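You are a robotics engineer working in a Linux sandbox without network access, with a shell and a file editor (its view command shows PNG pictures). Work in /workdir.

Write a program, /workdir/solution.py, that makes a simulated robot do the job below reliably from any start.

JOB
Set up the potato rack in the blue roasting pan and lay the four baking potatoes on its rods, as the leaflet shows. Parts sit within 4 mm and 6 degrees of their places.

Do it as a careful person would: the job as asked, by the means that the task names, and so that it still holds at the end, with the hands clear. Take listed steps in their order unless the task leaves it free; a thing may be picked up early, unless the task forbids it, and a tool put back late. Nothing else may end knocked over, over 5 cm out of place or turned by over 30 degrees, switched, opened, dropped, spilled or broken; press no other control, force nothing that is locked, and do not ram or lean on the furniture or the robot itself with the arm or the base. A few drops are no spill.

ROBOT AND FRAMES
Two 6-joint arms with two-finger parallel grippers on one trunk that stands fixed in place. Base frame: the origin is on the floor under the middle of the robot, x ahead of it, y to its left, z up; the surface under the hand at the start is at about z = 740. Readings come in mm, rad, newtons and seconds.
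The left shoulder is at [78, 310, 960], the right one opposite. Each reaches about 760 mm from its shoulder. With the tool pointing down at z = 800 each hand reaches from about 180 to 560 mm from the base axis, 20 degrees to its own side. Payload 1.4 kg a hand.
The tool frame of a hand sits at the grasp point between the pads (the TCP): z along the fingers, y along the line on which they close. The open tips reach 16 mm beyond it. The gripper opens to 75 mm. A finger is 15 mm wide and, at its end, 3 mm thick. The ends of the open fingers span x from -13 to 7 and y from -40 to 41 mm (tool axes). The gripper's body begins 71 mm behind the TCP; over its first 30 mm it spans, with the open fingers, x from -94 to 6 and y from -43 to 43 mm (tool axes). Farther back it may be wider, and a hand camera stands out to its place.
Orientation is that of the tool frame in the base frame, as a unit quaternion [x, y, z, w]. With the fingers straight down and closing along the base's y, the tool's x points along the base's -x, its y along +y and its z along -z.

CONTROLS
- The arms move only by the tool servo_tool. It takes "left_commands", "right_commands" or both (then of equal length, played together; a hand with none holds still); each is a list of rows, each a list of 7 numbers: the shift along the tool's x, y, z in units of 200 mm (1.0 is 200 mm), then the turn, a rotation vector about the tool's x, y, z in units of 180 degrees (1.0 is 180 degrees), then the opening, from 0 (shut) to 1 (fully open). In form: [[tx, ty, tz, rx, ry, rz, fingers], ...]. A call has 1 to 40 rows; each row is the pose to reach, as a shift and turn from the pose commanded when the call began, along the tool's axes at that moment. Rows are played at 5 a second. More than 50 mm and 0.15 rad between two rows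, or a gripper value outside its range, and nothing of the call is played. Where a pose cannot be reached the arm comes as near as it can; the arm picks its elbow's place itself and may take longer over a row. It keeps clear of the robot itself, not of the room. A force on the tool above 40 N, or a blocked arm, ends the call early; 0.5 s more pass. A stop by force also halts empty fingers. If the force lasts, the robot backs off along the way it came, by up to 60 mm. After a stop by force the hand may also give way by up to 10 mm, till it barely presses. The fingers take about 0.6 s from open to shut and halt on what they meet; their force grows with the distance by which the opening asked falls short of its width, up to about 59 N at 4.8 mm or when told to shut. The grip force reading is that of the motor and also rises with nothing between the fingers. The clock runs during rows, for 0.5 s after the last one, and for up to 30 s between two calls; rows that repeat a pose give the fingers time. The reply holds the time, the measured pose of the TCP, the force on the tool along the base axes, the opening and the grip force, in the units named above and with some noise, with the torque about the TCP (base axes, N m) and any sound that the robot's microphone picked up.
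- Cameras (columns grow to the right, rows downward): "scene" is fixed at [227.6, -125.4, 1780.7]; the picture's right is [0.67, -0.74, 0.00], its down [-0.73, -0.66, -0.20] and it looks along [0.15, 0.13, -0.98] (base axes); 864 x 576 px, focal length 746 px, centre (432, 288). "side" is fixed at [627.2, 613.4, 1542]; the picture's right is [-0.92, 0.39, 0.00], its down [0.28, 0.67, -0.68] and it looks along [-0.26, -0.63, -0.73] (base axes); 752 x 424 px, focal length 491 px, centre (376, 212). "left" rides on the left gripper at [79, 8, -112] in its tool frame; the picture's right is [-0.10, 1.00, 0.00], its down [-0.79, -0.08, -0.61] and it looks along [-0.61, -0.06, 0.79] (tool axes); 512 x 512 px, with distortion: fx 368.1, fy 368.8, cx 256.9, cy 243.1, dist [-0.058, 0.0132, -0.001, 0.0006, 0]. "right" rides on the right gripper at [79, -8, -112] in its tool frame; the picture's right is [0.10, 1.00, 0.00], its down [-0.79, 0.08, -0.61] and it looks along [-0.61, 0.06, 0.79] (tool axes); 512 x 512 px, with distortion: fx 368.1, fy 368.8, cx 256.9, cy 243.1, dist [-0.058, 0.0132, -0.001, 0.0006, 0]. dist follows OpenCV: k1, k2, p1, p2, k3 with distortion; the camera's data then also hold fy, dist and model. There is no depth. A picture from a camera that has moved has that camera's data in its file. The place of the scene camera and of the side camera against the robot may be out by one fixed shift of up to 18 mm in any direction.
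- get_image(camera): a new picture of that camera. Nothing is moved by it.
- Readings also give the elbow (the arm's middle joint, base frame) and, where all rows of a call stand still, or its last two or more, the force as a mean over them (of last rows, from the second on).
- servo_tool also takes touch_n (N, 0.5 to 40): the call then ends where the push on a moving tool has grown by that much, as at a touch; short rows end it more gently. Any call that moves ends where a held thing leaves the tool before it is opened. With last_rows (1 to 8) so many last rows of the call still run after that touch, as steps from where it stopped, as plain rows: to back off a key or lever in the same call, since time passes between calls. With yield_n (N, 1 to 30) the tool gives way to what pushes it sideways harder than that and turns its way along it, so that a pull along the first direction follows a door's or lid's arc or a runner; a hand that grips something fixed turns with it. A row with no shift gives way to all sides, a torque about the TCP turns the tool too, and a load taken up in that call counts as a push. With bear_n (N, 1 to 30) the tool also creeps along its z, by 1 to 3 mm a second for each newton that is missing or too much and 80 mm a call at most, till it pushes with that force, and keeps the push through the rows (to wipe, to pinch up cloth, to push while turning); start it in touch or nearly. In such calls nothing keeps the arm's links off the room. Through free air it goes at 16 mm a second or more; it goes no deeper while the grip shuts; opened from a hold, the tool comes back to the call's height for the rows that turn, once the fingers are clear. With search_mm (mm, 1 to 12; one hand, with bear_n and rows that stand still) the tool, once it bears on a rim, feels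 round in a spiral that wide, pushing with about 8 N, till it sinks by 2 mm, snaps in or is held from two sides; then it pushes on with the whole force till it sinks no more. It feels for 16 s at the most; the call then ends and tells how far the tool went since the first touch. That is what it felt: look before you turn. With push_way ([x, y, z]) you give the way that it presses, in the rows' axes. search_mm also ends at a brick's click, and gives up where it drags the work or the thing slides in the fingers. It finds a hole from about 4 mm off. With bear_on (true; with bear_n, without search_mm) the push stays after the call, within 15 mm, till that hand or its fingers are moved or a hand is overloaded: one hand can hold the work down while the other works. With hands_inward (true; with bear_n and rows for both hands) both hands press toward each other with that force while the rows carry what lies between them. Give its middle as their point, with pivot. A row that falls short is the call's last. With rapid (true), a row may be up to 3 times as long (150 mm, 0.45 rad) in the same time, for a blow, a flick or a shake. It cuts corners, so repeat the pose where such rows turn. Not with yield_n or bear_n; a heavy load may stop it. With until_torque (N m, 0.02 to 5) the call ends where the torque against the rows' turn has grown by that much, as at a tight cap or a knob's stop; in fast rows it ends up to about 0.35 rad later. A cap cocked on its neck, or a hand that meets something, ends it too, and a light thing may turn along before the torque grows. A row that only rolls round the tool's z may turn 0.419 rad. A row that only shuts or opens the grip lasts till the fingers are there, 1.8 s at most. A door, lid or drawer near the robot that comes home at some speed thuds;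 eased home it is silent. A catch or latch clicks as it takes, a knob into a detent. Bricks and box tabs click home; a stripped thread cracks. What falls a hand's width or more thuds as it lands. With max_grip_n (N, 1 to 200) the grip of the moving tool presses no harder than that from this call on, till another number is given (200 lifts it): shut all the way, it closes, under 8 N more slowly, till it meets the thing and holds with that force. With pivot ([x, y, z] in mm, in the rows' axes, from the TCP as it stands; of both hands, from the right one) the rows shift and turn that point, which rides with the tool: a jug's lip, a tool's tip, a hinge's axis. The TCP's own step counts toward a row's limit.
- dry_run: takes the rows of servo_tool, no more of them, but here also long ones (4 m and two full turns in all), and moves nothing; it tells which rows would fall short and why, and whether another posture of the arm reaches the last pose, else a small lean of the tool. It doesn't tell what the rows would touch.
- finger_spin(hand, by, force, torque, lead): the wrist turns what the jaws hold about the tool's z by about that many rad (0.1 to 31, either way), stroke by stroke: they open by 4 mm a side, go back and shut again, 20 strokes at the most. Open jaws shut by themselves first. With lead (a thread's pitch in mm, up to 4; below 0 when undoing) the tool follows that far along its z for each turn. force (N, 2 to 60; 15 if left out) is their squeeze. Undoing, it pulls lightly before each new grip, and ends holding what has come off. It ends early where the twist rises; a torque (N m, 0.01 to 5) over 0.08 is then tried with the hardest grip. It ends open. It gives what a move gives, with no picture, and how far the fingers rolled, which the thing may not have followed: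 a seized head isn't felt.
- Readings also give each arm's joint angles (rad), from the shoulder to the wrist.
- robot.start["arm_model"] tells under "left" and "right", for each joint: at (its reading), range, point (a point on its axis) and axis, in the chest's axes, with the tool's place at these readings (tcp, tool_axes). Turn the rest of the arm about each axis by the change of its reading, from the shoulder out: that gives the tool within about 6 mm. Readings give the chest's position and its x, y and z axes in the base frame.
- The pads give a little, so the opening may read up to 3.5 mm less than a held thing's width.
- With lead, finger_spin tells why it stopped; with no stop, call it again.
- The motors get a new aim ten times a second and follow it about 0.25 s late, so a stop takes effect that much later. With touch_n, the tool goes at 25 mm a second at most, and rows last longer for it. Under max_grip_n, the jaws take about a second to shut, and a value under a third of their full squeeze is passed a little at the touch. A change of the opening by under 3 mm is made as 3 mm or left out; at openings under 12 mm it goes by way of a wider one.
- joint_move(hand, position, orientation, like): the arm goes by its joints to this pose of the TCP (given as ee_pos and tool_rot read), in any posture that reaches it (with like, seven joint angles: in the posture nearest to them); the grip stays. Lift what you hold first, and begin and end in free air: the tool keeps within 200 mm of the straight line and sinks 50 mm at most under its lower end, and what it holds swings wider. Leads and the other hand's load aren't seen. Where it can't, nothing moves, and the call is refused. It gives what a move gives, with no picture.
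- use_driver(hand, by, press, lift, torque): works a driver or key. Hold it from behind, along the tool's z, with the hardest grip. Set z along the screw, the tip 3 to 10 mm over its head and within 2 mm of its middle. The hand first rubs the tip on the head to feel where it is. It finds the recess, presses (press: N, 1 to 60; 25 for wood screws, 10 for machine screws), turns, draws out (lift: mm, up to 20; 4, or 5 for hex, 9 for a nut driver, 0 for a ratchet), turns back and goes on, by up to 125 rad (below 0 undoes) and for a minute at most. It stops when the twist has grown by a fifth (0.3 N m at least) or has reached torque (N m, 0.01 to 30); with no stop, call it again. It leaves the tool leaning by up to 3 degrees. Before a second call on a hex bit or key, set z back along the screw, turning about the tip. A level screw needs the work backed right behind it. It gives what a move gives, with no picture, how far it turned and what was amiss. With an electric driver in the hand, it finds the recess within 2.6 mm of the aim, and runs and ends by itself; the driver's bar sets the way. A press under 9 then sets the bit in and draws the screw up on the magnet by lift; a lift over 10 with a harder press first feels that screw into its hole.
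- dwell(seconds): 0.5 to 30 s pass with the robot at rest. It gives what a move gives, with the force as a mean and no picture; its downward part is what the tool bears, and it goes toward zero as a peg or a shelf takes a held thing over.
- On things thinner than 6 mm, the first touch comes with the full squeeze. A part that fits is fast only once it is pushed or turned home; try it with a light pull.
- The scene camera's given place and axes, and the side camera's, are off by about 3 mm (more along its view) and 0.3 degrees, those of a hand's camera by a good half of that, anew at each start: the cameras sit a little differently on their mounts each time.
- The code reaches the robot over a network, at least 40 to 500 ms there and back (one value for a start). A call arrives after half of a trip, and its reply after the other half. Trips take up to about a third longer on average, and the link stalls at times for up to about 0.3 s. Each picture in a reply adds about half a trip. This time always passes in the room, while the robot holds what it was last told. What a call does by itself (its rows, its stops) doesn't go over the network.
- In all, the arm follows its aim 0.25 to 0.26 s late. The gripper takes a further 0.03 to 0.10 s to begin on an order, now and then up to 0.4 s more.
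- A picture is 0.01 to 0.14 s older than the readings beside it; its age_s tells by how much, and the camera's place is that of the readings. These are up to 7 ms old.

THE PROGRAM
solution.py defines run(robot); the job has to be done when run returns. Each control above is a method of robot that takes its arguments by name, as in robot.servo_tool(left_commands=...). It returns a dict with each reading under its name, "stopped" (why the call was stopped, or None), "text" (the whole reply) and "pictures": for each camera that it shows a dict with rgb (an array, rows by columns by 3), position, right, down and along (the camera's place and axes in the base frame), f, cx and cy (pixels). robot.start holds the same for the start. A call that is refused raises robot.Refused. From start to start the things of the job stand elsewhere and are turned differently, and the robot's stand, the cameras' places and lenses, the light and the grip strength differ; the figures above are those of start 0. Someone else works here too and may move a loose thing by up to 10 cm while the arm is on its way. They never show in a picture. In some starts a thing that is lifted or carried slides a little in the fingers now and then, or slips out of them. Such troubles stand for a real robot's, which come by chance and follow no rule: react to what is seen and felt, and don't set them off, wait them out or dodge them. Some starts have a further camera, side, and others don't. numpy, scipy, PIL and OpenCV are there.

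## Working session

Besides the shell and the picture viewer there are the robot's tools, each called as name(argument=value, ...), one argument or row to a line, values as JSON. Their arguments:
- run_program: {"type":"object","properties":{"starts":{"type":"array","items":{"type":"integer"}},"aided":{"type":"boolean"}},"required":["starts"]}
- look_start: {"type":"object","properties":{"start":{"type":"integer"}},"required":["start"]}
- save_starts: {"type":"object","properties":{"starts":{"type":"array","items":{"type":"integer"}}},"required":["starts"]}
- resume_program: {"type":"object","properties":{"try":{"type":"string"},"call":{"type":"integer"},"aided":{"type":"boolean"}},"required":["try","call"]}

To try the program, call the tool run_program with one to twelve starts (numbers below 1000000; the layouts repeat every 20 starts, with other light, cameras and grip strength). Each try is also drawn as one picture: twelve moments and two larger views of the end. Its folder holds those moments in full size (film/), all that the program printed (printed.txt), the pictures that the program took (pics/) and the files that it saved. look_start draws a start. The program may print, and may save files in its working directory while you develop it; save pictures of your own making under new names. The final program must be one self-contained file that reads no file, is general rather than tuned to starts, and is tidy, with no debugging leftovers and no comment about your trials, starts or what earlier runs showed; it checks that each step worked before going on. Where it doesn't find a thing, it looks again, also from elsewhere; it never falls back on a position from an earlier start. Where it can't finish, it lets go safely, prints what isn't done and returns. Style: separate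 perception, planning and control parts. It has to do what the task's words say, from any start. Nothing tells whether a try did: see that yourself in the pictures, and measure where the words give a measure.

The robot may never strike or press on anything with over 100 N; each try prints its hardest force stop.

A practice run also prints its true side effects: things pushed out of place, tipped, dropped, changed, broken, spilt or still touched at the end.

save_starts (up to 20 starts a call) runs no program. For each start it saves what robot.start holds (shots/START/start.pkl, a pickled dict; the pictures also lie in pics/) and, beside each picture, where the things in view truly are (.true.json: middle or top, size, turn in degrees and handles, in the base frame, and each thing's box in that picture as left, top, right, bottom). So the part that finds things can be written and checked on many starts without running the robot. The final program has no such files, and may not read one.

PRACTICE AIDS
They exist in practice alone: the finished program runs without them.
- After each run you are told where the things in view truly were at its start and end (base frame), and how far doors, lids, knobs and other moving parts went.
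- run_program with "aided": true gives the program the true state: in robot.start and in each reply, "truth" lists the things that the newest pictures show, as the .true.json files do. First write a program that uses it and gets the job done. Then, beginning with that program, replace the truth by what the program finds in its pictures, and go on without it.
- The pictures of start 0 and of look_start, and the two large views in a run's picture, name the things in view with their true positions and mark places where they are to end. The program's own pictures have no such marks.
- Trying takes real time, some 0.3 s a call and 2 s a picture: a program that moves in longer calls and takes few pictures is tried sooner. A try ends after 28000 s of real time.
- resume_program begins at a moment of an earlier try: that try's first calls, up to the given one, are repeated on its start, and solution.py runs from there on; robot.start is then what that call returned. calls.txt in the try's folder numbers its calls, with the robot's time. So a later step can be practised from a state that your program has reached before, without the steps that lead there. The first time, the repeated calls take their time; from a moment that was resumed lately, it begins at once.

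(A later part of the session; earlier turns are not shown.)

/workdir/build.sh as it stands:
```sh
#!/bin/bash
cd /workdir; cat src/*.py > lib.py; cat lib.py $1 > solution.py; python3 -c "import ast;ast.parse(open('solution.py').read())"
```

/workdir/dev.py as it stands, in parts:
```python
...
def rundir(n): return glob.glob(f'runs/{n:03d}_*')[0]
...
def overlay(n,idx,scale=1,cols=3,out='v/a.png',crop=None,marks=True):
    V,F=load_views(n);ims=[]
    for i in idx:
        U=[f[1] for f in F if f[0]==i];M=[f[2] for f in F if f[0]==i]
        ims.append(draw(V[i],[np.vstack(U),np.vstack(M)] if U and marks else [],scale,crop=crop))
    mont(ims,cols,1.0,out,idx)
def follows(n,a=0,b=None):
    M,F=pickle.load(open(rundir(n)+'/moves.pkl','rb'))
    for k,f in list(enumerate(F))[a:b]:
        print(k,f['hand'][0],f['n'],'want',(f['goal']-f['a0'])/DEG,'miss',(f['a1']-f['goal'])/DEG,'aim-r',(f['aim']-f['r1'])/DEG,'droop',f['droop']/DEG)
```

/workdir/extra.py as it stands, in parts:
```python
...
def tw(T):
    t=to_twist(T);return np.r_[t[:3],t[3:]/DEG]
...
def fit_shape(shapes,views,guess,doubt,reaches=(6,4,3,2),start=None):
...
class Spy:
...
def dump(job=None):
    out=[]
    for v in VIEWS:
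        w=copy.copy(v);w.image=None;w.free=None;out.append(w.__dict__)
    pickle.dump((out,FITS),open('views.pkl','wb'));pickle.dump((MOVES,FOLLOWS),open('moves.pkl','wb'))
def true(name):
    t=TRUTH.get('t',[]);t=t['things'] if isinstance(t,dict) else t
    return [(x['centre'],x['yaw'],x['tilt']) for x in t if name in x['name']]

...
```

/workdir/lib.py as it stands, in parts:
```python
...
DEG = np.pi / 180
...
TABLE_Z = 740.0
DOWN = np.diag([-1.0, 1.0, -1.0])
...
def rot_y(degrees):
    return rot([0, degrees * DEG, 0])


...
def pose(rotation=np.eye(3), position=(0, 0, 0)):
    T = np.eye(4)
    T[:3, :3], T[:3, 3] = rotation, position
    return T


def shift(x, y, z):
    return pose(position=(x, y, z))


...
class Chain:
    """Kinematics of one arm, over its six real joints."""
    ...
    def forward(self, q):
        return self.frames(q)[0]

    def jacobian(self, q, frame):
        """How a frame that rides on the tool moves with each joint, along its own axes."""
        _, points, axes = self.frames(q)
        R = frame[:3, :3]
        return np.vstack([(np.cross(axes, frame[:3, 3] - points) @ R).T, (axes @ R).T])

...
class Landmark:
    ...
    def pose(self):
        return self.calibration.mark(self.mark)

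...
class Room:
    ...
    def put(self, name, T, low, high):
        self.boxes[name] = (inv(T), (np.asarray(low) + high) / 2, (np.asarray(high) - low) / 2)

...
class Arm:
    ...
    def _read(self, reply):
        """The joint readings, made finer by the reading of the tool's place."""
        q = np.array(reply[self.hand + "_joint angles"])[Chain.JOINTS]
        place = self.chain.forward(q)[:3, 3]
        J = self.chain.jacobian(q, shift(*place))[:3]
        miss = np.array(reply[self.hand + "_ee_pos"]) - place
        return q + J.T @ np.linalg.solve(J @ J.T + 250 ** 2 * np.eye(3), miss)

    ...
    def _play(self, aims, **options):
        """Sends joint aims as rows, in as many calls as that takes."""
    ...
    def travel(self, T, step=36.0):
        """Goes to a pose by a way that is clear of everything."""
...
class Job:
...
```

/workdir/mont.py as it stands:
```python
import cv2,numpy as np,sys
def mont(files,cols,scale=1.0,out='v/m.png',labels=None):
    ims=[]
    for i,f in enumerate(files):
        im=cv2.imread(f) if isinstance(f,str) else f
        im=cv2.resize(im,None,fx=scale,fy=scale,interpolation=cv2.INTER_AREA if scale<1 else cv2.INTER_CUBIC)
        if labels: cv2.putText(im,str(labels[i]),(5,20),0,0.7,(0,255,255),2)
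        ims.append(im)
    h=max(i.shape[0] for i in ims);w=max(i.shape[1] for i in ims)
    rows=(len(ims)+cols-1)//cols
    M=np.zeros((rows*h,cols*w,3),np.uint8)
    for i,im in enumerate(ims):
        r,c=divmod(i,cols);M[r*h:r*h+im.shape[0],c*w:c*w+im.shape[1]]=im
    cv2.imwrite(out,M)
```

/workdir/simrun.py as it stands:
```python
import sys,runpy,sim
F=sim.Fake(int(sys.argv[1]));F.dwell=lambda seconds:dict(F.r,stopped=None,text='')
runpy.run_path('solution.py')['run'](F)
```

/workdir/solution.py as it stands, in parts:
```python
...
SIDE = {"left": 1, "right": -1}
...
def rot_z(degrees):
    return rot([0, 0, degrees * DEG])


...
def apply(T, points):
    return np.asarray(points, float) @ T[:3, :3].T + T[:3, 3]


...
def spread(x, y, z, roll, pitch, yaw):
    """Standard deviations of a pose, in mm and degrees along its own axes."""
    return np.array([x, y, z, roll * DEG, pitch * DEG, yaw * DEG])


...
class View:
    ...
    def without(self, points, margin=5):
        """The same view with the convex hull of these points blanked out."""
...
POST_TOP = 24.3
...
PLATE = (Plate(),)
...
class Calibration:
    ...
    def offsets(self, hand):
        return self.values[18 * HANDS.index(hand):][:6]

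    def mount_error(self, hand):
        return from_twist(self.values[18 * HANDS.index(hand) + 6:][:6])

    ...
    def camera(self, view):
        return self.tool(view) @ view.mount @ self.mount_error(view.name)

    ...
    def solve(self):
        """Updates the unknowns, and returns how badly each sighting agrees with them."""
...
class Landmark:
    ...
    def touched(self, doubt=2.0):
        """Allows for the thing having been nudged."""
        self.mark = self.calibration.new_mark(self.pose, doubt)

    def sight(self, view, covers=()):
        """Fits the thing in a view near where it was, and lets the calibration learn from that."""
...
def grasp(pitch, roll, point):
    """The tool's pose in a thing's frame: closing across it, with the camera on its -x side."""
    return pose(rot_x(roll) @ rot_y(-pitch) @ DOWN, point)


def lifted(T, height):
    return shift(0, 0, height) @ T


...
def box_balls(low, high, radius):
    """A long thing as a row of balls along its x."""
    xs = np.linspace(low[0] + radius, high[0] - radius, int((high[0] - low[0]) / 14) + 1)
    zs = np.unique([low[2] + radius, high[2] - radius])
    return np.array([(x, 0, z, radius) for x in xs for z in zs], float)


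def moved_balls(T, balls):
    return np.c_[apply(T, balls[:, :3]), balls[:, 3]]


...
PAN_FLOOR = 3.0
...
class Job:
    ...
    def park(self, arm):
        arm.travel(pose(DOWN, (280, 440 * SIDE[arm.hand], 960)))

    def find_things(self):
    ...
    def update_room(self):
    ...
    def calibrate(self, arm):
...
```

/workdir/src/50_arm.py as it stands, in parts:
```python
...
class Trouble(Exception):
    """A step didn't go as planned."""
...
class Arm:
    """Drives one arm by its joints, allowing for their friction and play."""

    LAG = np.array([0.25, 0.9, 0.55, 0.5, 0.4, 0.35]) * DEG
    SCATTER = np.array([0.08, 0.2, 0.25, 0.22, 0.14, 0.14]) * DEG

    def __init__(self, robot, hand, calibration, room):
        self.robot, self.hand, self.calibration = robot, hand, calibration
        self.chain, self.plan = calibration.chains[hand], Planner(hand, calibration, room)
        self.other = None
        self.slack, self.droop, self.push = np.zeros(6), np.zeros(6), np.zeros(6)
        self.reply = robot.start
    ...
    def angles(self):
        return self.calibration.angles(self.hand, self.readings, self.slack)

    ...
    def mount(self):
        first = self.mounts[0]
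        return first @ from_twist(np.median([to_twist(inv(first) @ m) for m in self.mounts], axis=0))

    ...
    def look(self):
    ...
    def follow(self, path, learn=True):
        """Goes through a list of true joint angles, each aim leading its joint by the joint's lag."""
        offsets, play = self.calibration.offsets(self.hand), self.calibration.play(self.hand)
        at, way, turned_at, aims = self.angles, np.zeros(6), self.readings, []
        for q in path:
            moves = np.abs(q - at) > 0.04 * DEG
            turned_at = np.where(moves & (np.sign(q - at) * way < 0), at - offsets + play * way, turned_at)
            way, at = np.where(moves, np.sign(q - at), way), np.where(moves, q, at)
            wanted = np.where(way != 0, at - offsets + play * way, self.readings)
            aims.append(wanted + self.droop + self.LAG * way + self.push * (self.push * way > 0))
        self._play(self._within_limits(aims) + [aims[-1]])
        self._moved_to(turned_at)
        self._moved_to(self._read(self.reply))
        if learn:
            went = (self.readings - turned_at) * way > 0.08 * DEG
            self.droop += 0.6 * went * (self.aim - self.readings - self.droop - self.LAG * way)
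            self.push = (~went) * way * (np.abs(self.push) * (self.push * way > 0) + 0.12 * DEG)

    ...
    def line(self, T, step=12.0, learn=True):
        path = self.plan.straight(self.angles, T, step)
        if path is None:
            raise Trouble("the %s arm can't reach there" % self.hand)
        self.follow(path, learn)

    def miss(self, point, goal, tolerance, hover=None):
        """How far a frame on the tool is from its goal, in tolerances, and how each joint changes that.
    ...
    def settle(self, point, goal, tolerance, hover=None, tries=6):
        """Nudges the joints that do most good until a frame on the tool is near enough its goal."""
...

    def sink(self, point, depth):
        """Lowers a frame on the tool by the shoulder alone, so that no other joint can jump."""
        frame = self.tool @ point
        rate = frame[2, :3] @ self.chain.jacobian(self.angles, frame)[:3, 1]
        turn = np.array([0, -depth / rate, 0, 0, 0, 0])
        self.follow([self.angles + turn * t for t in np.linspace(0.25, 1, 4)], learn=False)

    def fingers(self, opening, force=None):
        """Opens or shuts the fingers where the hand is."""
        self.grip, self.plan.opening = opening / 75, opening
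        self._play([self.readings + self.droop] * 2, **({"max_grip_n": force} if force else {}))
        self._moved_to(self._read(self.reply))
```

```bash
cd /workdir && cat > a2.py <<'E'
from dev import *
import sys
np.set_printoptions(linewidth=250,formatter={'float':lambda x:'%5.2f'%x})
L=pickle.load(open(rundir(int(sys.argv[1]))+'/log.pkl','rb'))
st=pickle.load(open('shots/1/start.pkl','rb'));ch=Chain(st,'right')
p=None
for tag,aim,q,q2,f1,f2 in L:
  if tag=='zero': q0=aim
  J=ch.jacobian(q2,shift(*ch.forward(q2)[:3,3]));J[:3]/=1000
  print('%-8s'%tag,(q-q0)/DEG,(q2-q)[1:4]/DEG,'aim-r',(aim-q2)[1:4]/DEG,'tau',(-J.T@np.array(f2))[:4])
E
python3 a2.py 8
```

```text
zero     [-0.02 -0.55  0.14 -0.05 -0.08 -0.29] [ 0.00 -0.00 -0.00] aim-r [ 0.55 -0.14  0.05] tau [ 0.46 -0.34 -0.78 -0.94]
zero     [-0.00 -0.55  0.14 -0.05 -0.08 -0.28] [ 0.02 -0.04  0.01] aim-r [ 0.54 -0.09  0.04] tau [-0.04 -0.90 -1.19 -1.14]
zero     [ 0.01 -0.54  0.09 -0.05 -0.09 -0.28] [ 0.01 -0.01 -0.02] aim-r [ 0.52 -0.08  0.07] tau [ 0.45 -0.33 -0.70 -0.82]
tiny     [ 0.03 -0.52  0.08 -0.07 -0.07 -0.29] [ 0.00 -0.00 -0.01] aim-r [ 0.52 -0.09  0.07] tau [ 0.14 -0.84 -1.01 -0.91]
tiny     [ 0.04 -0.49 -0.00 -0.05 -0.08 -0.29] [ 0.02 -0.02 -0.00] aim-r [ 0.48  0.03  0.05] tau [-0.10 -0.45 -0.79 -0.86]
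tiny     [ 0.04 -0.47 -0.02 -0.06 -0.08 -0.29] [ 0.00 -0.01 -0.01] aim-r [ 0.46  0.02  0.06] tau [ 0.02 -0.56 -0.84 -0.86]
tiny     [ 0.04 -0.46 -0.03 -0.07 -0.08 -0.28] [ 0.04 -0.08  0.02] aim-r [ 0.43  0.12  0.05] tau [ 0.38 -0.48 -0.80 -0.88]
tiny     [ 0.05 -0.42 -0.11 -0.05 -0.08 -0.28] [ 0.00 -0.00 -0.00] aim-r [ 0.42  0.11  0.05] tau [-0.15 -0.26 -0.60 -0.71]
j2 2     [ 0.07  1.00  0.49 -0.04 -0.09 -0.17] [ 0.03  0.02  0.01] aim-r [ 0.97 -0.51  0.03] tau [-0.22  0.47  0.26  0.03]
j2 -2    [-0.01 -0.66 -0.23  0.39 -0.19 -0.17] [ 0.00  0.00  0.00] aim-r [-1.34  0.23 -0.39] tau [ 0.36 -0.19  0.19  0.42]
j2 2     [ 0.09  0.77 -0.51  0.07 -0.09 -0.17] [ 0.06 -0.02  0.00] aim-r [ 1.17  0.54 -0.08] tau [ 0.26  0.65  0.29 -0.05]
j2 -2    [ 0.04 -0.42 -1.41  1.01 -0.19 -0.17] [-0.72  1.30 -0.52] aim-r [-0.87  0.11 -0.48] tau [ 0.16  0.65  0.93  0.92]
j2 2     [-0.02  1.63 -0.41  0.26 -0.19 -0.17] [ 0.03 -0.08  0.03] aim-r [ 0.34  0.49 -0.29] tau [-0.35 -0.63 -0.89 -0.88]
j2 -2    [ 0.06 -1.14  0.51  0.18 -0.08 -0.17] [-0.01 -0.01  0.00] aim-r [-0.85 -0.50 -0.18] tau [-0.33  0.45  0.75  0.80]
j2 0     [ 0.05 -0.65  1.18 -0.56 -0.08 -0.17] [ 0.01  0.20  0.03] aim-r [ 0.64 -1.38  0.54] tau [-0.02  0.10  0.26  0.32]
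j2 0.3   [ 0.05 -0.64  1.39 -0.52 -0.08 -0.17] [ 0.01  0.00 -0.00] aim-r [ 0.94 -1.39  0.52] tau [ 0.20  0.00 -0.13 -0.19]
j2 0.6   [ 0.06  0.27 -0.62  0.51 -0.08 -0.17] [-0.01 -0.01 -0.00] aim-r [ 0.34  0.63 -0.51] tau [ 0.15 -0.26 -0.74 -0.95]
j2 0.9   [ 0.04  0.33  0.28 -0.03 -0.08 -0.17] [ 0.01  0.01  0.01] aim-r [ 0.56 -0.29  0.02] tau [ 0.63  0.55  0.34  0.10]
j2 1.2   [ 0.06  1.13 -1.10  0.65 -0.08 -0.17] [ 0.04 -0.08  0.02] aim-r [ 0.03  1.19 -0.67] tau [ 0.54 -0.87 -1.15 -1.11]
j2 1.5   [ 0.03  1.27 -0.51  0.26 -0.07 -0.17] [-0.02  0.09 -0.02] aim-r [ 0.25  0.42 -0.24] tau [-0.01  0.40  0.39  0.29]
j2 1.8   [ 0.01  1.78 -1.45  0.98 -0.09 -0.17] [-0.03  0.09 -0.02] aim-r [ 0.05  1.36 -0.96] tau [-0.27 -0.66 -0.80 -0.75]
j2 2.1   [ 0.03  1.87 -0.50  0.25 -0.07 -0.17] [ 0.00  0.00  0.00] aim-r [ 0.23  0.50 -0.25] tau [ 0.38 -0.23 -0.40 -0.44]
j2 2.4   [ 0.04  1.86 -0.09  0.10 -0.08 -0.06] [ 0.00 -0.00 -0.01] aim-r [ 0.54  0.10 -0.09] tau [ 0.22 -0.29 -0.62 -0.72]
back     [ 0.06  1.26 -0.10  0.29 -0.08 -0.17] [-0.09  0.11 -0.03] aim-r [-1.17 -0.01 -0.26] tau [ 0.00  0.26  0.82  1.06]
j3 2     [ 0.06  0.32  2.18  0.11  0.03 -0.17] [-0.03  0.09 -0.02] aim-r [-0.29 -0.27 -0.09] tau [-0.10  0.60  0.81  0.75]
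j3 -2    [ 0.01  0.05 -2.40  0.22 -0.08 -0.06] [-0.01 -0.01 -0.01] aim-r [-0.04  0.41 -0.21] tau [-0.40 -1.03 -1.02 -0.81]
j3 2     [ 0.04  0.24  1.76  0.26 -0.08 -0.17] [-0.03  0.09 -0.02] aim-r [-0.21  0.15 -0.24] tau [ 0.04  0.45  0.70  0.69]
j3 -2    [ 0.06 -0.06 -0.29 -0.21 -0.08 -0.06] [-0.01 -0.01 -0.01] aim-r [ 0.06 -1.70  0.22] tau [-0.58 -0.21 -0.21 -0.18]
j3 2     [-0.02  0.05  1.17  0.45 -0.07 -0.17] [ 0.05 -0.07  0.03] aim-r [-0.10  0.90 -0.48] tau [-0.06 -0.36 -0.46 -0.42]
j3 -2    [-0.02  0.29 -3.72  0.88 -0.19 -0.06] [-0.01 -0.01 -0.01] aim-r [-0.29  1.73 -0.88] tau [ 0.44 -0.45 -0.71 -0.79]
j3 0     [ 0.00  0.25 -1.35  0.86 -0.18 -0.17] [-0.00 -0.01 -0.01] aim-r [-0.25  1.36 -0.85] tau [-0.07 -0.57 -0.82 -0.85]
j3 0.3   [-0.02  0.26 -1.05  0.77 -0.19 -0.17] [-0.02 -0.03 -0.02] aim-r [-0.23  1.37 -0.75] tau [-0.04 -0.12 -0.42 -0.57]
j3 0.6   [ 0.00  0.26  1.08 -0.20 -0.20 -0.17] [ 0.00  0.00  0.00] aim-r [-0.26 -0.48  0.20] tau [-0.03 -0.07  0.46  0.75]
j3 0.9   [ 0.01  0.23  1.16 -0.17 -0.20 -0.17] [-0.04  0.04 -0.00] aim-r [-0.19 -0.29  0.17] tau [-0.04  0.70  0.64  0.45]
j3 1.2   [ 0.00  0.29  0.41  0.61 -0.20 -0.17] [-0.01 -0.01 -0.01] aim-r [-0.29  0.80 -0.60] tau [-0.05 -0.47 -0.52 -0.44]
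j3 1.5   [ 0.04  0.26  2.09 -0.34 -0.19 -0.17] [-0.01 -0.01 -0.01] aim-r [-0.25 -0.58  0.34] tau [-0.27 -0.57 -0.42 -0.20]
j3 1.8   [-0.01  0.25  0.65  0.75 -0.19 -0.17] [ 0.04 -0.08  0.02] aim-r [-0.29  1.23 -0.77] tau [ 0.28 -0.49 -0.62 -0.57]
j3 2.1   [-0.02  0.34  2.39 -0.04 -0.19 -0.17] [ 0.00  0.00  0.00] aim-r [-0.34 -0.29  0.04] tau [ 0.20  0.84  0.83  0.61]
j3 2.4   [ 0.01  0.44  0.49  1.15 -0.18 -0.17] [-0.01 -0.01 -0.01] aim-r [-0.43  1.92 -1.14] tau [-0.38 -0.75 -1.00 -0.96]
back     [ 0.09  0.32 -0.27  0.56 -0.09 -0.17] [-0.03 -0.54  0.03] aim-r [-0.29  0.81 -0.60] tau [ 0.14 -0.78 -1.02 -0.98]
j4 2     [ 0.04  0.23 -0.29  1.78 -0.19 -0.18] [ 0.02  0.00 -0.01] aim-r [-0.24  0.29  0.22] tau [ 0.31  0.67  0.37  0.07]
j4 -2    [ 0.11  0.25 -0.93 -0.71  0.02 -0.05] [-0.01 -0.01 -0.01] aim-r [-0.25  0.94 -1.28] tau [ 0.56 -0.44 -0.62 -0.64]
j4 2     [ 0.06  0.37 -0.99  2.41  0.03 -0.17] [-0.02  0.09 -0.02] aim-r [-0.35  0.90 -0.39] tau [-0.11  0.62  0.72  0.64]
j4 -2    [ 0.05  0.44  0.28 -2.04  0.04 -0.06] [ 0.02 -0.11 -0.01] aim-r [-0.46 -0.16  0.05] tau [-0.29 -0.54 -0.57 -0.47]
j4 2     [-0.01  0.73 -1.33  1.97 -0.08 -0.17] [-0.02  0.09 -0.02] aim-r [-0.72  1.23  0.05] tau [-0.15  0.70  0.55  0.33]
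j4 -2    [-0.03  0.67 -0.69 -1.22 -0.07 -0.17] [-0.00 -0.01 -0.02] aim-r [-0.67  0.70 -0.76] tau [-0.11 -0.79 -0.62 -0.35]
j4 0     [-0.02  0.73 -0.81 -0.04 -0.08 -0.17] [-0.05  0.10 -0.02] aim-r [-0.68  0.71  0.06] tau [-0.19  0.10  0.51  0.71]
j4 0.3   [-0.06  0.56 -1.51  0.98 -0.18 -0.17] [-0.03  0.00 -0.09] aim-r [-0.53  1.51 -0.59] tau [ 0.18 -0.22 -0.64 -0.82]
j4 0.6   [-0.01  0.57 -0.82  0.74 -0.08 -0.17] [ 0.01  0.01  0.01] aim-r [-0.58  0.81 -0.15] tau [-0.38  0.05  0.34  0.49]
j4 0.9   [-0.11  0.52 -0.26  1.06 -0.20 -0.17] [ 0.01  0.02  0.02] aim-r [-0.53  0.24 -0.17] tau [ 0.22  0.21  0.04 -0.09]
j4 1.2   [-0.01  0.33 -0.83  1.66 -0.08 -0.17] [ 0.03 -0.09  0.02] aim-r [-0.36  0.92 -0.48] tau [ 0.09 -0.44 -0.64 -0.65]
j4 1.5   [ 0.03  0.44 -0.11  1.31 -0.07 -0.18] [-0.00  0.00  0.01] aim-r [-0.44  0.10  0.18] tau [ 0.19  0.63  0.80  0.74]
j4 1.8   [ 0.00  0.36 -1.03  2.25 -0.08 -0.17] [ 0.00  0.00  0.00] aim-r [-0.36  1.03 -0.45] tau [-0.08 -0.38 -0.34 -0.24]
j4 2.1   [-0.01  0.32 -1.09  2.79 -0.08 -0.17] [-0.01 -0.01 -0.01] aim-r [-0.31  1.10 -0.68] tau [ 0.07 -0.35 -0.64 -0.72]
j4 2.4   [-0.10  0.42 -0.72  2.64 -0.09 -0.17] [-0.07  0.02  0.00] aim-r [-0.35  0.70 -0.24] tau [ 0.22 -0.04 -0.06 -0.07]
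back     [ 0.06  0.66 -2.03  1.16 -0.08 -0.17] [ 0.03  0.02  0.01] aim-r [-0.69  2.01 -1.17] tau [ 0.10  0.06  0.28  0.39]
zero     [ 0.21  0.95 -0.66  0.69  0.08  0.33] [-0.03  0.07 -0.02] aim-r [-0.92  0.60 -0.66] tau [ 0.08  0.40  0.79  0.45]
zero     [ 0.21  0.92 -0.60  0.66  0.08  0.33] [-0.00  0.01  0.01] aim-r [-0.91  0.59 -0.67] tau [-0.12 -0.08  0.36  0.34]
zero     [ 0.19  0.91 -0.59  0.67  0.08  0.33] [-0.03  0.02  0.00] aim-r [-0.89  0.56 -0.68] tau [ 0.26  0.24  0.51  0.30]
tiny     [ 0.10  0.88 -0.57  0.67  0.07  0.22] [-0.00  0.01  0.01] aim-r [-0.88  0.56 -0.69] tau [ 0.10  0.16  0.34  0.19]
tiny     [ 0.09  0.84 -0.51  0.65  0.08  0.22] [ 0.01  0.03 -0.15] aim-r [-0.85  0.48 -0.49] tau [ 0.25  0.18  0.66  0.45]
tiny     [ 0.04  0.85 -0.47  0.50  0.05  0.11] [ 0.00 -0.00 -0.01] aim-r [-0.86  0.47 -0.50] tau [ 0.13  0.27  0.48  0.29]
tiny     [ 0.02  0.87 -0.49  0.48  0.06  0.11] [-0.01 -0.02 -0.01] aim-r [-0.85  0.51 -0.47] tau [-0.39  0.21  0.74  0.52]
tiny     [-0.07  0.85 -0.50  0.48  0.02 -0.01] [ 0.00  0.00  0.00] aim-r [-0.86  0.50 -0.48] tau [ 0.05 -0.05  0.48  0.42]
j2 2     [-0.03  1.04 -0.21  0.24  0.08 -0.01] [ 0.01  0.01  0.00] aim-r [ 0.94  0.20 -0.24] tau [-0.18  0.19 -0.12 -0.22]
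j2 -2    [-0.11 -0.83 -0.27  0.28 -0.20 -0.19] [-0.01 -0.00  0.00] aim-r [-1.16  0.27 -0.28] tau [-0.28 -0.13  0.15  0.19]
j2 2     [-0.19  1.22 -0.12  0.08 -0.10 -0.18] [ 0.12  0.01 -0.02] aim-r [ 0.66  0.11 -0.05] tau [ 0.02  0.04 -0.28 -0.27]
j2 -2    [-0.28 -1.10 -0.11  0.07 -0.22 -0.30] [ 0.01  0.01  0.01] aim-r [-0.90  0.10 -0.08] tau [-0.08  0.07  0.42  0.33]
j2 2     [-0.12  1.20 -0.02 -0.04 -0.08 -0.19] [ 0.25  0.03 -0.01] aim-r [ 0.55 -0.01  0.05] tau [ 0.01 -0.14 -0.28 -0.20]
j2 -2    [-0.07 -0.66 -0.09  0.06 -0.10 -0.18] [ 0.02 -0.07  0.03] aim-r [-1.35  0.17 -0.09] tau [-0.13 -0.21  0.06  0.15]
j2 0     [-0.09 -0.57 -0.11  0.06 -0.21 -0.18] [ 0.03 -0.01 -0.02] aim-r [ 0.54  0.11 -0.04] tau [ 0.05  0.02 -0.32 -0.28]
j2 0.3   [-0.22 -0.27 -0.07 -0.03 -0.20 -0.19] [ 0.02  0.01  0.00] aim-r [ 0.55  0.06  0.03] tau [ 0.01  0.08 -0.12 -0.16]
j2 0.6   [-0.18 -0.14 -0.06 -0.02 -0.21 -0.18] [ 0.02  0.00 -0.01] aim-r [ 0.72  0.06  0.03] tau [-0.15  0.22  0.29  0.13]
j2 0.9   [-0.07  0.27 -0.05 -0.02 -0.10 -0.18] [ 0.06 -0.03  0.00] aim-r [ 0.57  0.07  0.01] tau [-0.08  0.02 -0.05 -0.05]
j2 1.2   [-0.09  0.36  0.02 -0.05 -0.09 -0.18] [ 0.01  0.01  0.00] aim-r [ 0.84 -0.02  0.04] tau [-0.29  0.32  0.09 -0.10]
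j2 1.5   [-0.02  0.74  0.01 -0.05 -0.09 -0.18] [ 0.02  0.01  0.00] aim-r [ 0.74 -0.02  0.04] tau [ 0.16  0.18 -0.08 -0.18]
j2 1.8   [-0.07  1.34  0.02 -0.05 -0.10 -0.18] [ 0.00 -0.01 -0.01] aim-r [ 0.45 -0.01  0.06] tau [ 0.03 -0.27 -0.74 -0.50]
j2 2.1   [-0.19  1.55  0.02 -0.04 -0.21 -0.18] [ 0.00  0.00  0.00] aim-r [ 0.55 -0.02  0.04] tau [-0.21  0.22 -0.03 -0.15]
j2 2.4   [-0.12  1.74  0.00 -0.06 -0.19 -0.19] [ 0.01  0.00 -0.00] aim-r [ 0.65 -0.01  0.06] tau [-0.36  0.03 -0.22 -0.20]
back     [-0.07  1.03  0.01 -0.05 -0.21 -0.18] [ 0.00  0.00  0.00] aim-r [-1.03 -0.01  0.05] tau [-0.07  0.29  0.60  0.34]
j3 2     [-0.07  0.64  1.85 -0.12 -0.21 -0.19] [-0.00  0.01  0.01] aim-r [-0.64  0.15  0.11] tau [-0.08  0.18  0.70  0.49]
j3 -2    [-0.10  0.65 -1.41 -0.04 -0.20 -0.19] [-0.01 -0.17  0.01] aim-r [-0.64 -0.42  0.04] tau [ 0.27  0.06  0.02  0.01]
j3 2     [-0.09  0.62  1.66 -0.22 -0.20 -0.18] [ 0.01  0.02  0.01] aim-r [-0.63  0.32  0.21] tau [ 0.06  0.13  0.47  0.33]
j3 -2    [-0.09  0.61 -1.46 -0.24 -0.21 -0.18] [ 0.03 -0.06  0.03] aim-r [-0.65 -0.48  0.21] tau [ 0.24 -0.12 -0.09  0.01]
j3 2     [-0.24  0.65  1.51 -0.17 -0.19 -0.19] [-0.01 -0.00  0.00] aim-r [-0.64  0.50  0.16] tau [ 0.18 -0.08  0.01  0.08]
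j3 -2    [-0.19  0.55 -1.37 -0.14 -0.21 -0.18] [-0.01 -0.01 -0.00] aim-r [-0.54 -0.61  0.14] tau [ 0.13 -0.53 -0.28  0.02]
j3 0     [-0.24  0.46 -0.20 -0.14 -0.19 -0.19] [-0.00 -0.03  0.09] aim-r [-0.45  0.23  0.05] tau [ 0.17 -0.23 -0.02  0.15]
j3 0.3   [-0.08  0.45 -0.13 -0.07 -0.10 -0.18] [-0.02  0.03 -0.08] aim-r [-0.44  0.40  0.15] tau [-0.32 -0.16  0.29  0.32]
j3 0.6   [-0.20  0.44  0.38 -0.02 -0.20 -0.19] [ 0.02  0.01  0.00] aim-r [-0.46  0.21  0.02] tau [-0.17  0.26  0.54  0.33]
j3 0.9   [ 0.01  0.39  0.53 -0.02 -0.11 -0.18] [ 0.02  0.07 -0.11] aim-r [-0.41  0.30  0.13] tau [-0.03  0.45  0.84  0.47]
j3 1.2   [-0.07  0.38  1.23 -0.29 -0.10 -0.18] [-0.03  0.07 -0.02] aim-r [-0.35 -0.09  0.32] tau [ 0.03  0.28  0.72  0.47]
j3 1.5   [-0.06  0.36  1.27 -0.23 -0.10 -0.18] [-0.00  0.00  0.00] aim-r [-0.36  0.23  0.23] tau [-0.03  0.12  0.45  0.32]
j3 1.8   [-0.04  0.35  1.68 -0.21 -0.11 -0.18] [ 0.01  0.01  0.00] aim-r [-0.36  0.11  0.21] tau [ 0.34 -0.13  0.14  0.17]
j3 2.1   [-0.16  0.38  1.95 -0.25 -0.22 -0.18] [-0.01 -0.00  0.00] aim-r [-0.37  0.15  0.24] tau [-0.25  0.38  0.99  0.66]
j3 2.4   [-0.09  0.36  2.31 -0.33 -0.20 -0.19] [-0.00  0.01  0.01] aim-r [-0.36  0.08  0.33] tau [-0.02  0.07  0.34  0.23]
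back     [ 0.01  0.34  1.03 -0.41 -0.11 -0.18] [-0.01 -0.02 -0.01] aim-r [-0.33 -1.01  0.42] tau [ 0.21 -0.41 -0.50 -0.22]
j4 2     [-0.11  0.36  0.70  1.38 -0.20 -0.19] [-0.02 -0.01 -0.00] aim-r [-0.35 -0.69  0.62] tau [-0.14 -0.21  0.01  0.12]
j4 -2    [-0.09  0.36  0.51 -1.74 -0.20 -0.19] [-0.02 -0.02 -0.01] aim-r [-0.34 -0.49 -0.26] tau [-0.15 -0.43 -0.21  0.04]
j4 2     [-0.13  0.36  0.39  1.76 -0.19 -0.19] [-0.01 -0.02 -0.01] aim-r [-0.35 -0.38  0.25] tau [ 0.04 -0.37 -0.42 -0.13]
j4 -2    [-0.14  0.35  0.34 -1.21 -0.19 -0.19] [-0.06  0.01 -0.02] aim-r [-0.29 -0.35 -0.77] tau [-0.00 -0.33 -0.40 -0.21]
j4 2     [-0.05  0.33  0.19  1.68 -0.20 -0.19] [-0.01 -0.01 -0.00] aim-r [-0.33 -0.18  0.32] tau [-0.15 -0.24 -0.45 -0.26]
j4 -2    [-0.03  0.24  0.20 -1.24 -0.21 -0.19] [-0.01 -0.01 -0.01] aim-r [-0.23 -0.19 -0.75] tau [-0.02 -0.18 -0.28 -0.16]
j4 0     [-0.11  0.22  0.20 -0.60 -0.20 -0.19] [ 0.01  0.00 -0.00] aim-r [-0.23 -0.20  0.60] tau [-0.13 -0.04  0.21  0.20]
j4 0.3   [-0.08  0.22  0.21 -0.59 -0.21 -0.19] [ 0.01  0.01  0.00] aim-r [-0.22 -0.22  0.89] tau [ 0.01  0.24  0.70  0.47]
j4 0.6   [-0.09  0.25  0.21  0.19 -0.20 -0.19] [ 0.00 -0.01 -0.01] aim-r [-0.25 -0.20  0.42] tau [-0.01  0.03  0.00  0.01]
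j4 0.9   [-0.11  0.23  0.20  0.19 -0.20 -0.19] [ 0.01  0.00 -0.00] aim-r [-0.24 -0.20  0.71] tau [ 0.09  0.16  0.22  0.12]
j4 1.2   [-0.04  0.25  0.21  0.66 -0.09 -0.19] [ 0.00 -0.01 -0.01] aim-r [-0.25 -0.21  0.55] tau [-0.31 -0.32 -0.34 -0.08]
j4 1.5   [-0.03  0.24  0.21  0.66 -0.09 -0.19] [ 0.00  0.00  0.00] aim-r [-0.24 -0.21  0.84] tau [-0.05  0.09  0.43  0.33]
j4 1.8   [-0.09  0.24  0.18  1.55 -0.09 -0.18] [-0.01 -0.01 -0.00] aim-r [-0.23 -0.17  0.26] tau [ 0.44 -0.24 -0.55 -0.35]
j4 2.1   [-0.07  0.22  0.17  1.55 -0.10 -0.18] [-0.01 -0.00  0.00] aim-r [-0.21 -0.17  0.55] tau [-0.30  0.25  0.42  0.25]
j4 2.4   [ 0.00  0.25  0.13  2.18 -0.10 -0.18] [-0.01 -0.01 -0.00] aim-r [-0.24 -0.13  0.23] tau [-0.13 -0.59 -0.73 -0.32]
back     [-0.01  0.23  0.09  0.37 -0.10 -0.18] [ 0.00 -0.01 -0.01] aim-r [-0.24 -0.08 -0.36] tau [ 0.42  0.06 -0.11 -0.13]
```

```bash
cd /workdir && cat > e2.py <<'E'
def run(robot):
    robot=Spy(robot);job=Job(robot)
    job.room.put("unknown", shift(0, 0, TABLE_Z), (300, -700, 0), (800, 500, 60))
    arm=job.arms['right'];ch=arm.chain;LOG=[];rng=np.random.default_rng(0)
    def go(tag,aims,**k):
        arm._play(aims,**k);q=arm._read(arm.reply);arm.readings=q;r1=arm.reply
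        LOG.append((tag,arm.aim.copy(),q,r1['right_contact_force']+r1['right_ft_torque'],r1['time']))
    for b in (20,25,30,38):
        arm.travel(pose(rot_y(-b)@DOWN,(580,-110,845)));q0=arm.aim.copy()
        for mode in ('one','slow','hold') if b<30 else ('one','slow'):
            for k in range(10):
                q=q0+np.array([0,1.5*(-1)**k,0,0,0,0])*DEG
                go((b,mode,k),{'one':[q],'slow':[arm.aim+(q-arm.aim)*t for t in np.linspace(1/14,1,14)],'hold':[q]*10}[mode])
    pickle.dump(LOG,open('log.pkl','wb'))
E
cat dbg.py e2.py > extra.py; ./build.sh extra.py; python3 simrun.py 1; rm -f log.pkl
cat > a2.py <<'E'
from dev import *
import sys
np.set_printoptions(linewidth=250,formatter={'float':lambda x:'%5.2f'%x})
L=pickle.load(open(rundir(int(sys.argv[1]))+'/log.pkl','rb'))
for i in range(0,len(L),10):
  P=L[i:i+10];print(P[0][0],P[0][1]/DEG,round((P[-1][4]-P[0][4])/9,2))
  for j in (0,1,2,3): print('   j',j+1,np.array([(p[2]-p[1])[j] for p in P])/DEG)
  print('   Fx ',np.array([p[3][0] for p in P]))
E
```

```text
(no output)
```

run_program(
  starts=[1],
  aided=true,
)

```text
start 1: the program ran to its end; ended at 230 s after 104 calls; force stops 0; side effects: none; picture: runs/009_start1/film.png
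truly, at the start (base frame, mm): roasting pan middle [585.0, 0.0, 754.0], turned -90.0 degrees; notched plate middle [394.0, 27.0, 772.0], turned -80.0 degrees; notched plate middle [441.0, 35.0, 772.0], turned -80.0 degrees; rack rod middle [490.0, -190.0, 762.0], turned 11.0 degrees; rack rod middle [496.0, -223.0, 762.0], turned 11.0 degrees; rack rod middle [502.0, -255.0, 762.0], turned 11.0 degrees; rack rod middle [508.0, -287.0, 762.0], turned 11.0 degrees; baking potato middle [484.0, 190.0, 760.0], turned -6.0 degrees; baking potato middle [486.0, 288.0, 760.0], turned 175.0 degrees; baking potato middle [611.0, 200.0, 760.0], turned -178.0 degrees; baking potato middle [610.0, 278.0, 760.0], turned 7.0 degrees; spacer sleeve middle [430.0, -480.0, 761.0], turned -90.0 degrees; spacer sleeve middle [430.0, -550.0, 761.0], turned -90.0 degrees; ricing disc middle [530.0, -450.0, 761.0], turned -90.0 degrees; disc rest middle [530.0, -450.0, 750.0], turned -90.0 degrees; press plunger middle [530.0, -550.0, 797.0], turned -90.0 degrees
truly, at the end (base frame, mm): roasting pan middle [585.0, 0.0, 754.0], turned -90.0 degrees; notched plate middle [394.0, 27.0, 772.0], turned -80.0 degrees; notched plate middle [441.0, 35.0, 772.0], turned -80.0 degrees; rack rod middle [490.0, -190.0, 762.0], turned 11.0 degrees; rack rod middle [496.0, -223.0, 762.0], turned 11.0 degrees; rack rod middle [502.0, -255.0, 762.0], turned 11.0 degrees; rack rod middle [508.0, -287.0, 762.0], turned 11.0 degrees; baking potato middle [484.0, 190.0, 760.0], turned -6.0 degrees; baking potato middle [486.0, 288.0, 760.0], turned 175.0 degrees; baking potato middle [611.0, 200.0, 760.0], turned -178.0 degrees; baking potato middle [610.0, 278.0, 760.0], turned 7.0 degrees; rod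 rest middle [499.0, -239.0, 751.0], turned -79.0 degrees; rack leaflet middle [785.0, -20.0, 873.0], turned -90.0 degrees; plate holder middle [417.0, 31.0, 749.0], turned -80.0 degrees; ricing disc middle [530.0, -450.0, 761.0], turned -90.0 degrees; hopper tube middle [635.0, -455.0, 770.0], turned -90.0 degrees
```

```bash
cd /workdir && python3 a2.py 9
```

```text
(20, 'one', 0) [21.01 70.15 29.52 62.83 97.37 19.88] 0.87
   j 1 [-0.10 -0.07 -0.04 -0.02 -0.12 -0.11 -0.03 -0.04 -0.05 -0.06]
   j 2 [-1.43  1.46 -0.56  1.12 -1.46  1.77 -1.08  2.09 -0.11  1.15]
   j 3 [ 1.21 -2.25 -0.13  0.77  0.51 -0.94 -0.52 -1.48 -0.62 -0.40]
   j 4 [-0.83  1.14 -0.14 -0.34 -0.43  0.58 -0.01  0.78  0.26  0.21]
   Fx  [-4.80  3.30  3.10  0.50 -5.70 -3.70  0.50  4.50  3.60  5.20]
(20, 'slow', 0) [21.01 70.15 29.52 62.83 97.37 19.88] 3.41
   j 1 [-0.02 -0.02 -0.05 -0.05  0.03  0.03 -0.04  0.02  0.03  0.00]
   j 2 [-0.73  1.22 -0.88  1.18 -1.07  1.14 -0.74  1.64 -0.83  0.63]
   j 3 [ 0.60 -1.03  0.71 -2.02  0.16 -0.70  0.68 -3.22  0.36 -0.00]
   j 4 [-0.29  0.71 -0.21  1.13 -0.15  0.66 -0.22  1.58 -0.24  0.09]
   Fx  [ 2.20  5.20 -2.10  5.00 -0.60  5.80  1.80 -2.30 -1.20  4.50]
(20, 'hold', 0) [21.01 70.15 29.52 62.83 97.37 19.88] 2.58
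   j 1 [ 0.08  0.08  0.08  0.05 -0.01 -0.00  0.04  0.03  0.04 -0.01]
   j 2 [ 0.50  3.15  0.07  2.31 -0.46  2.56 -0.58  1.19  0.35  2.45]
   j 3 [-2.89 -3.24 -1.73 -2.94 -1.20 -2.51  0.26 -1.00 -1.99 -2.45]
   j 4 [ 1.41  1.65  1.25  2.11  0.88  1.57 -0.15  0.79  1.07  1.65]
   Fx  [-3.70  2.40 -2.40  0.20 -3.00  0.00 -0.20 -0.70 -3.90 -0.90]
(25, 'one', 0) [21.47 58.44 50.47 48.46 99.12 18.96] 0.78
   j 1 [-0.07 -0.05  0.00  0.02  0.12  0.03  0.04  0.01  0.10  0.12]
   j 2 [ 0.05  1.78 -0.97  1.96 -0.92  1.56 -1.57  1.33 -1.15  1.77]
   j 3 [-0.87 -0.94 -0.86 -1.11 -0.98 -0.48  0.22 -0.06 -0.30 -0.83]
   j 4 [ 0.63  0.82  0.77  1.02  0.92  0.62 -0.29  0.52  0.39  0.82]
   Fx  [-2.10  4.10 -1.70 -1.10  2.60  4.80 -3.30 -4.40 -1.40 -3.20]
(25, 'slow', 0) [21.47 58.44 50.47 48.46 99.12 18.96] 3.44
   j 1 [ 0.11  0.09  0.10 -0.07  0.10 -0.05 -0.01  0.10 -0.03  0.05]
   j 2 [-0.65  1.59 -0.91  1.13 -1.04  1.74 -0.49  1.88 -0.80  1.71]
   j 3 [-0.47 -1.38 -0.27 -0.79 -0.27 -1.07 -0.48 -1.07 -0.34 -1.26]
   j 4 [ 0.23  1.12  0.24  0.55  0.25  0.65  0.35  0.81  0.27  1.05]
   Fx  [-6.20  3.90 -2.00  6.10 -1.10 -3.00  1.60  0.00 -4.90 -1.80]
(25, 'hold', 0) [21.47 58.44 50.47 48.46 99.12 18.96] 2.58
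   j 1 [ 0.13  0.13  0.13  0.16  0.21  0.21  0.22  0.24  0.10  0.08]
   j 2 [-0.34  2.37 -0.53  2.10 -0.73  2.16 -0.53  2.16 -0.52  2.16]
   j 3 [-1.19 -1.78 -1.25 -1.58 -1.36 -1.58 -1.08 -1.26 -1.68 -1.86]
   j 4 [ 0.93  1.31  0.94  1.23  1.04  1.17  0.54  0.63  1.12  1.62]
   Fx  [-3.00 -1.00  0.70 -0.10 -2.10  1.40 -1.30  2.60 -2.40  0.60]
(30, 'one', 0) [22.03 52.31 63.25 36.73 101.07 18.68] 0.78
   j 1 [-0.15 -0.20 -0.18 -0.11 -0.23 -0.29 -0.16 -0.16 -0.12 -0.11]
   j 2 [-0.11  1.37 -1.48  1.47 -1.46  1.23 -1.61  1.36 -0.92  1.55]
   j 3 [-0.55 -0.23  0.04 -0.08  0.14  0.04  0.16 -0.26 -0.48 -0.37]
   j 4 [ 0.76  0.41 -0.02  0.45  0.26  0.35 -0.24  0.72  0.55  0.55]
   Fx  [ 1.00 -0.10 -3.20 -0.70  0.40  4.70  1.60 -2.80 -0.30  4.00]
(30, 'slow', 0) [22.03 52.31 63.25 36.73 101.07 18.68] 3.41
   j 1 [-0.15 -0.09 -0.02 -0.06 -0.02 -0.03 -0.04 -0.05  0.04 -0.07]
   j 2 [-0.68  1.09 -0.62  1.13 -1.00  1.31 -0.59  1.15 -0.78  1.10]
   j 3 [-0.15 -0.35 -0.33 -0.57 -0.35 -0.55 -0.15 -0.58 -0.24 -0.61]
   j 4 [ 0.42  0.28  0.57  0.68  0.44  0.58  0.40  0.75  0.43  0.65]
   Fx  [-1.20  2.00 -2.40  2.70  0.10  1.00 -4.30  4.80 -4.20  1.60]
(38, 'one', 0) [23.05 45.70 78.30 20.48 104.32 17.96] 0.83
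   j 1 [-0.04 -0.08 -0.05 -0.03  0.01 -0.07 -0.08 -0.00 -0.16 -0.12]
   j 2 [-0.51  1.22 -1.40  1.28 -1.57  1.34 -1.11  1.32 -0.78  1.19]
   j 3 [-0.36 -0.33 -0.32 -0.38 -0.28 -0.39 -0.30 -0.31 -0.11 -0.09]
   j 4 [ 0.80  0.81  0.31  0.95  0.46  0.52  0.16  0.43 -0.21 -0.08]
   Fx  [-1.00  3.10  1.10  4.30  1.10  0.10 -3.60  1.60 -2.70  3.00]
(38, 'slow', 0) [23.05 45.70 78.30 20.48 104.32 17.96] 3.38
   j 1 [ 0.00 -0.07  0.00 -0.08  0.03 -0.03  0.04 -0.01  0.00  0.05]
   j 2 [-0.77  1.18 -1.00  1.40 -0.86  1.38 -0.75  1.08 -0.81  1.28]
   j 3 [-0.11 -0.39 -0.19 -0.50 -0.48 -0.63 -0.50 -0.71 -0.63 -0.74]
   j 4 [ 0.29  0.71  0.33  0.60  0.54  0.71  0.53  0.84  0.42  0.71]
   Fx  [-1.50  2.40  0.50  0.40 -2.70  2.40 -0.50  4.10  0.00  0.20]
```

```bash
cd /workdir
python3 - <<'E'
s=open('src/50_arm.py').read()
s=s.replace("LAG = np.array([0.25, 0.9, 0.55, 0.5, 0.4, 0.35]) * DEG","LAG = np.array([0.22, 0.95, 0.45, 0.42, 0.35, 0.35]) * DEG")
s=s.replace("""            self.droop += 0.6 * went * (self.aim - self.readings - self.droop - self.LAG * way)
""","""            gain = np.interp(self.readings[2], [45 * DEG, 65 * DEG], [0.1, 0.35])
            self.droop += gain * went * (self.aim - self.readings - self.droop - self.LAG * way)
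""")
a=s.index('    def sink(');b=s.index('    def fingers(')
s=s[:a]+'''    def sink(self, point, depth, press=0.0):
        """Lowers a frame on the tool by the shoulder alone, so that no other joint can jump.

        The shoulder's aim goes on by `press` mm. Returns how far the frame has come down.
        """
        frame = self.tool @ point
        rate = frame[2, :3] @ self.chain.jacobian(self.angles, frame)[:3, 1]
        turn = np.array([0, -(depth + press) / rate, 0, 0, 0, 0])
        count = 3 + int((depth + press) / 4)
        self.follow([self.angles + turn * t for t in np.linspace(1 / count, 1, count)], learn=False)
        return frame[2, 3] - (self.tool @ point)[2, 3]

'''+s[b:]
open('src/50_arm.py','w').write(s)
E
cat > e1.py <<'E'
PLATE_BALLS=box_balls((-80,0,0),(80,0,52),3)
def plate(job,arm,slot):
    side=SIDE[arm.hand]
    place=lambda pan: pan@shift(0,110*side,PAN_FLOOR)
    src=lambda holder: holder@shift(slot,0,6)@pose(rot_z(-90*side))
    for pitch in (20,23,26,30):
        G=grasp(pitch,0,(-38,0,36))
        Q=[arm.plan.angles(lifted(T@G,h)) for T in (place(job.pan.pose),src(job.holder.pose)) for h in (0,50)]
        if all(q is not None for q in Q) and Q[1][2]>58*DEG: break
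    print('pitch',pitch,[q[2]/DEG for q in Q])
    arm.fingers(30)
    arm.travel(lifted(src(job.holder.pose)@G,55))
    v=arm.look();f=job.holder.sight(v);S=src(job.calibration.camera(v)@inv(v.pose)@f.pose)
    arm.line(S@G)
    print('settle',arm.settle(inv(G),S,spread(2,1,2,1,1,0.7)),tw(inv(S)@arm.tool@inv(G)))
    v=arm.look();f=job.holder.sight(v)
    fit_shape(PLATE,[v],src(f.pose),spread(2,1,2,.5,1.5,.5),(8,5,3,2))
    arm.fingers(0,200);print('width',arm.opening,arm.reply[arm.hand+'_grip_force'])
    held=inv(arm.tool)@S;print('held',tw(held@G))
    v=arm.look();g=held.copy()
    arm.line(lifted(arm.tool,50));print('droop',arm.droop/DEG,tw(inv(S)@arm.tool@inv(G)))
    job.holder.touched()
    def inhand(v,held):
        tool=v.pose@inv(v.mount@job.calibration.mount_error(arm.hand))
        f=fit_shape(PLATE,[v],tool@inv(G),spread(3,1,3,.3,3,.3),(8,5,3,2),tool@held);return inv(tool)@f.pose
    held=inhand(arm.look(),inv(G));print('inhand',tw(G@held))
    arm.plan.load=moved_balls(held,PLATE_BALLS)
    arm.travel(lifted(place(job.pan.pose)@inv(held),60))
    near=shift(-72,0,0)
    entry=lambda pan: pan@shift(-72,110*side,POST_TOP)@pose(rot_y(-3))
    tol=spread(1,0.35,4,1.5,1,0.2)
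    for k in range(8):
        v=arm.look();held=inhand(v,held)
        tool=v.pose@inv(v.mount@job.calibration.mount_error(arm.hand))
        w=v.without(apply(tool@held,PLATE[0].vertices));f=job.pan.sight(w)
        if f is None: print('no pan');pan=job.pan.pose
        else: pan=job.calibration.camera(w)@inv(w.pose)@f.pose
        E=entry(pan);rel=tw(inv(E)@arm.tool@held@near);err=arm.miss(held@near,E,tol,9)[0]
        print(k,'rel',tw(inv(pan)@arm.tool@held@shift(0,0,26)),'err',err,true('notched'),true('pan'))
        if k==0:
            q=arm.plan.angles(E@inv(held@near));J=arm.chain.jacobian(q,E);q[1]+=10/J[2,1]
            arm.line(arm.chain.forward(q));continue
        if abs(err).max()<1.3: break
        print('  settle',arm.settle(held@near,E,tol,hover=9),arm.miss(held@near,E,tol,9)[0],Spy_.n)
    for k in range(4):
        d=arm.sink(held@near,rel[2]+5 if k==0 else 6,3)
        print('sunk',d,tw(inv(pan)@arm.tool@held@shift(0,0,26)),arm.reply[arm.hand+'_contact_force'],arm.reply[arm.hand+'_ft_torque'])
        v=arm.look();held=inhand(v,held);print(true('notched'),true('pan'))
        if (inv(pan)@arm.tool@held@shift(72,0,0))[2,3]<POST_TOP-4: break
    if (inv(pan)@arm.tool@held@shift(72,0,0))[2,3]<POST_TOP-4:
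        arm.line(lifted(place(pan)@inv(held),-3),4,False)
        print('down',tw(inv(place(pan))@arm.tool@held),arm.reply[arm.hand+'_contact_force'])
        arm.look();print(true('notched'),true('pan'));arm.fingers(20);arm.plan.load=np.zeros((0,4))
        arm.line(lifted(arm.tool,50));arm.look();print(true('notched'),true('pan'))
        job.pan.touched();job.rack.append(((-81,110*side-4,0),(81,110*side+4,56)));job.update_room()
    else: arm.line(lifted(arm.tool,40));arm.look();raise Trouble('blocked')
def run(robot):
    global Spy_
    robot=Spy_=Spy(robot);job=Job(robot)
    try:
        job.find_things();print(tw(job.pan.pose),tw(job.holder.pose),tw(job.rest),len(job.potatoes))
        for h,slot in (('right',24),('left',-24)):
            arm=job.arms[h];job.calibrate(arm);print(job.calibration.solve(),job.calibration.offsets(h)/DEG,tw(job.pan.pose),tw(job.holder.pose),true('pan'))
            plate(job,arm,slot);arm.fingers(0);job.park(arm)
    except Trouble as e: print('TROUBLE',e)
    finally: dump()
E
cat dbg.py e1.py > extra.py; ./build.sh extra.py
```

```text
(no output)
```

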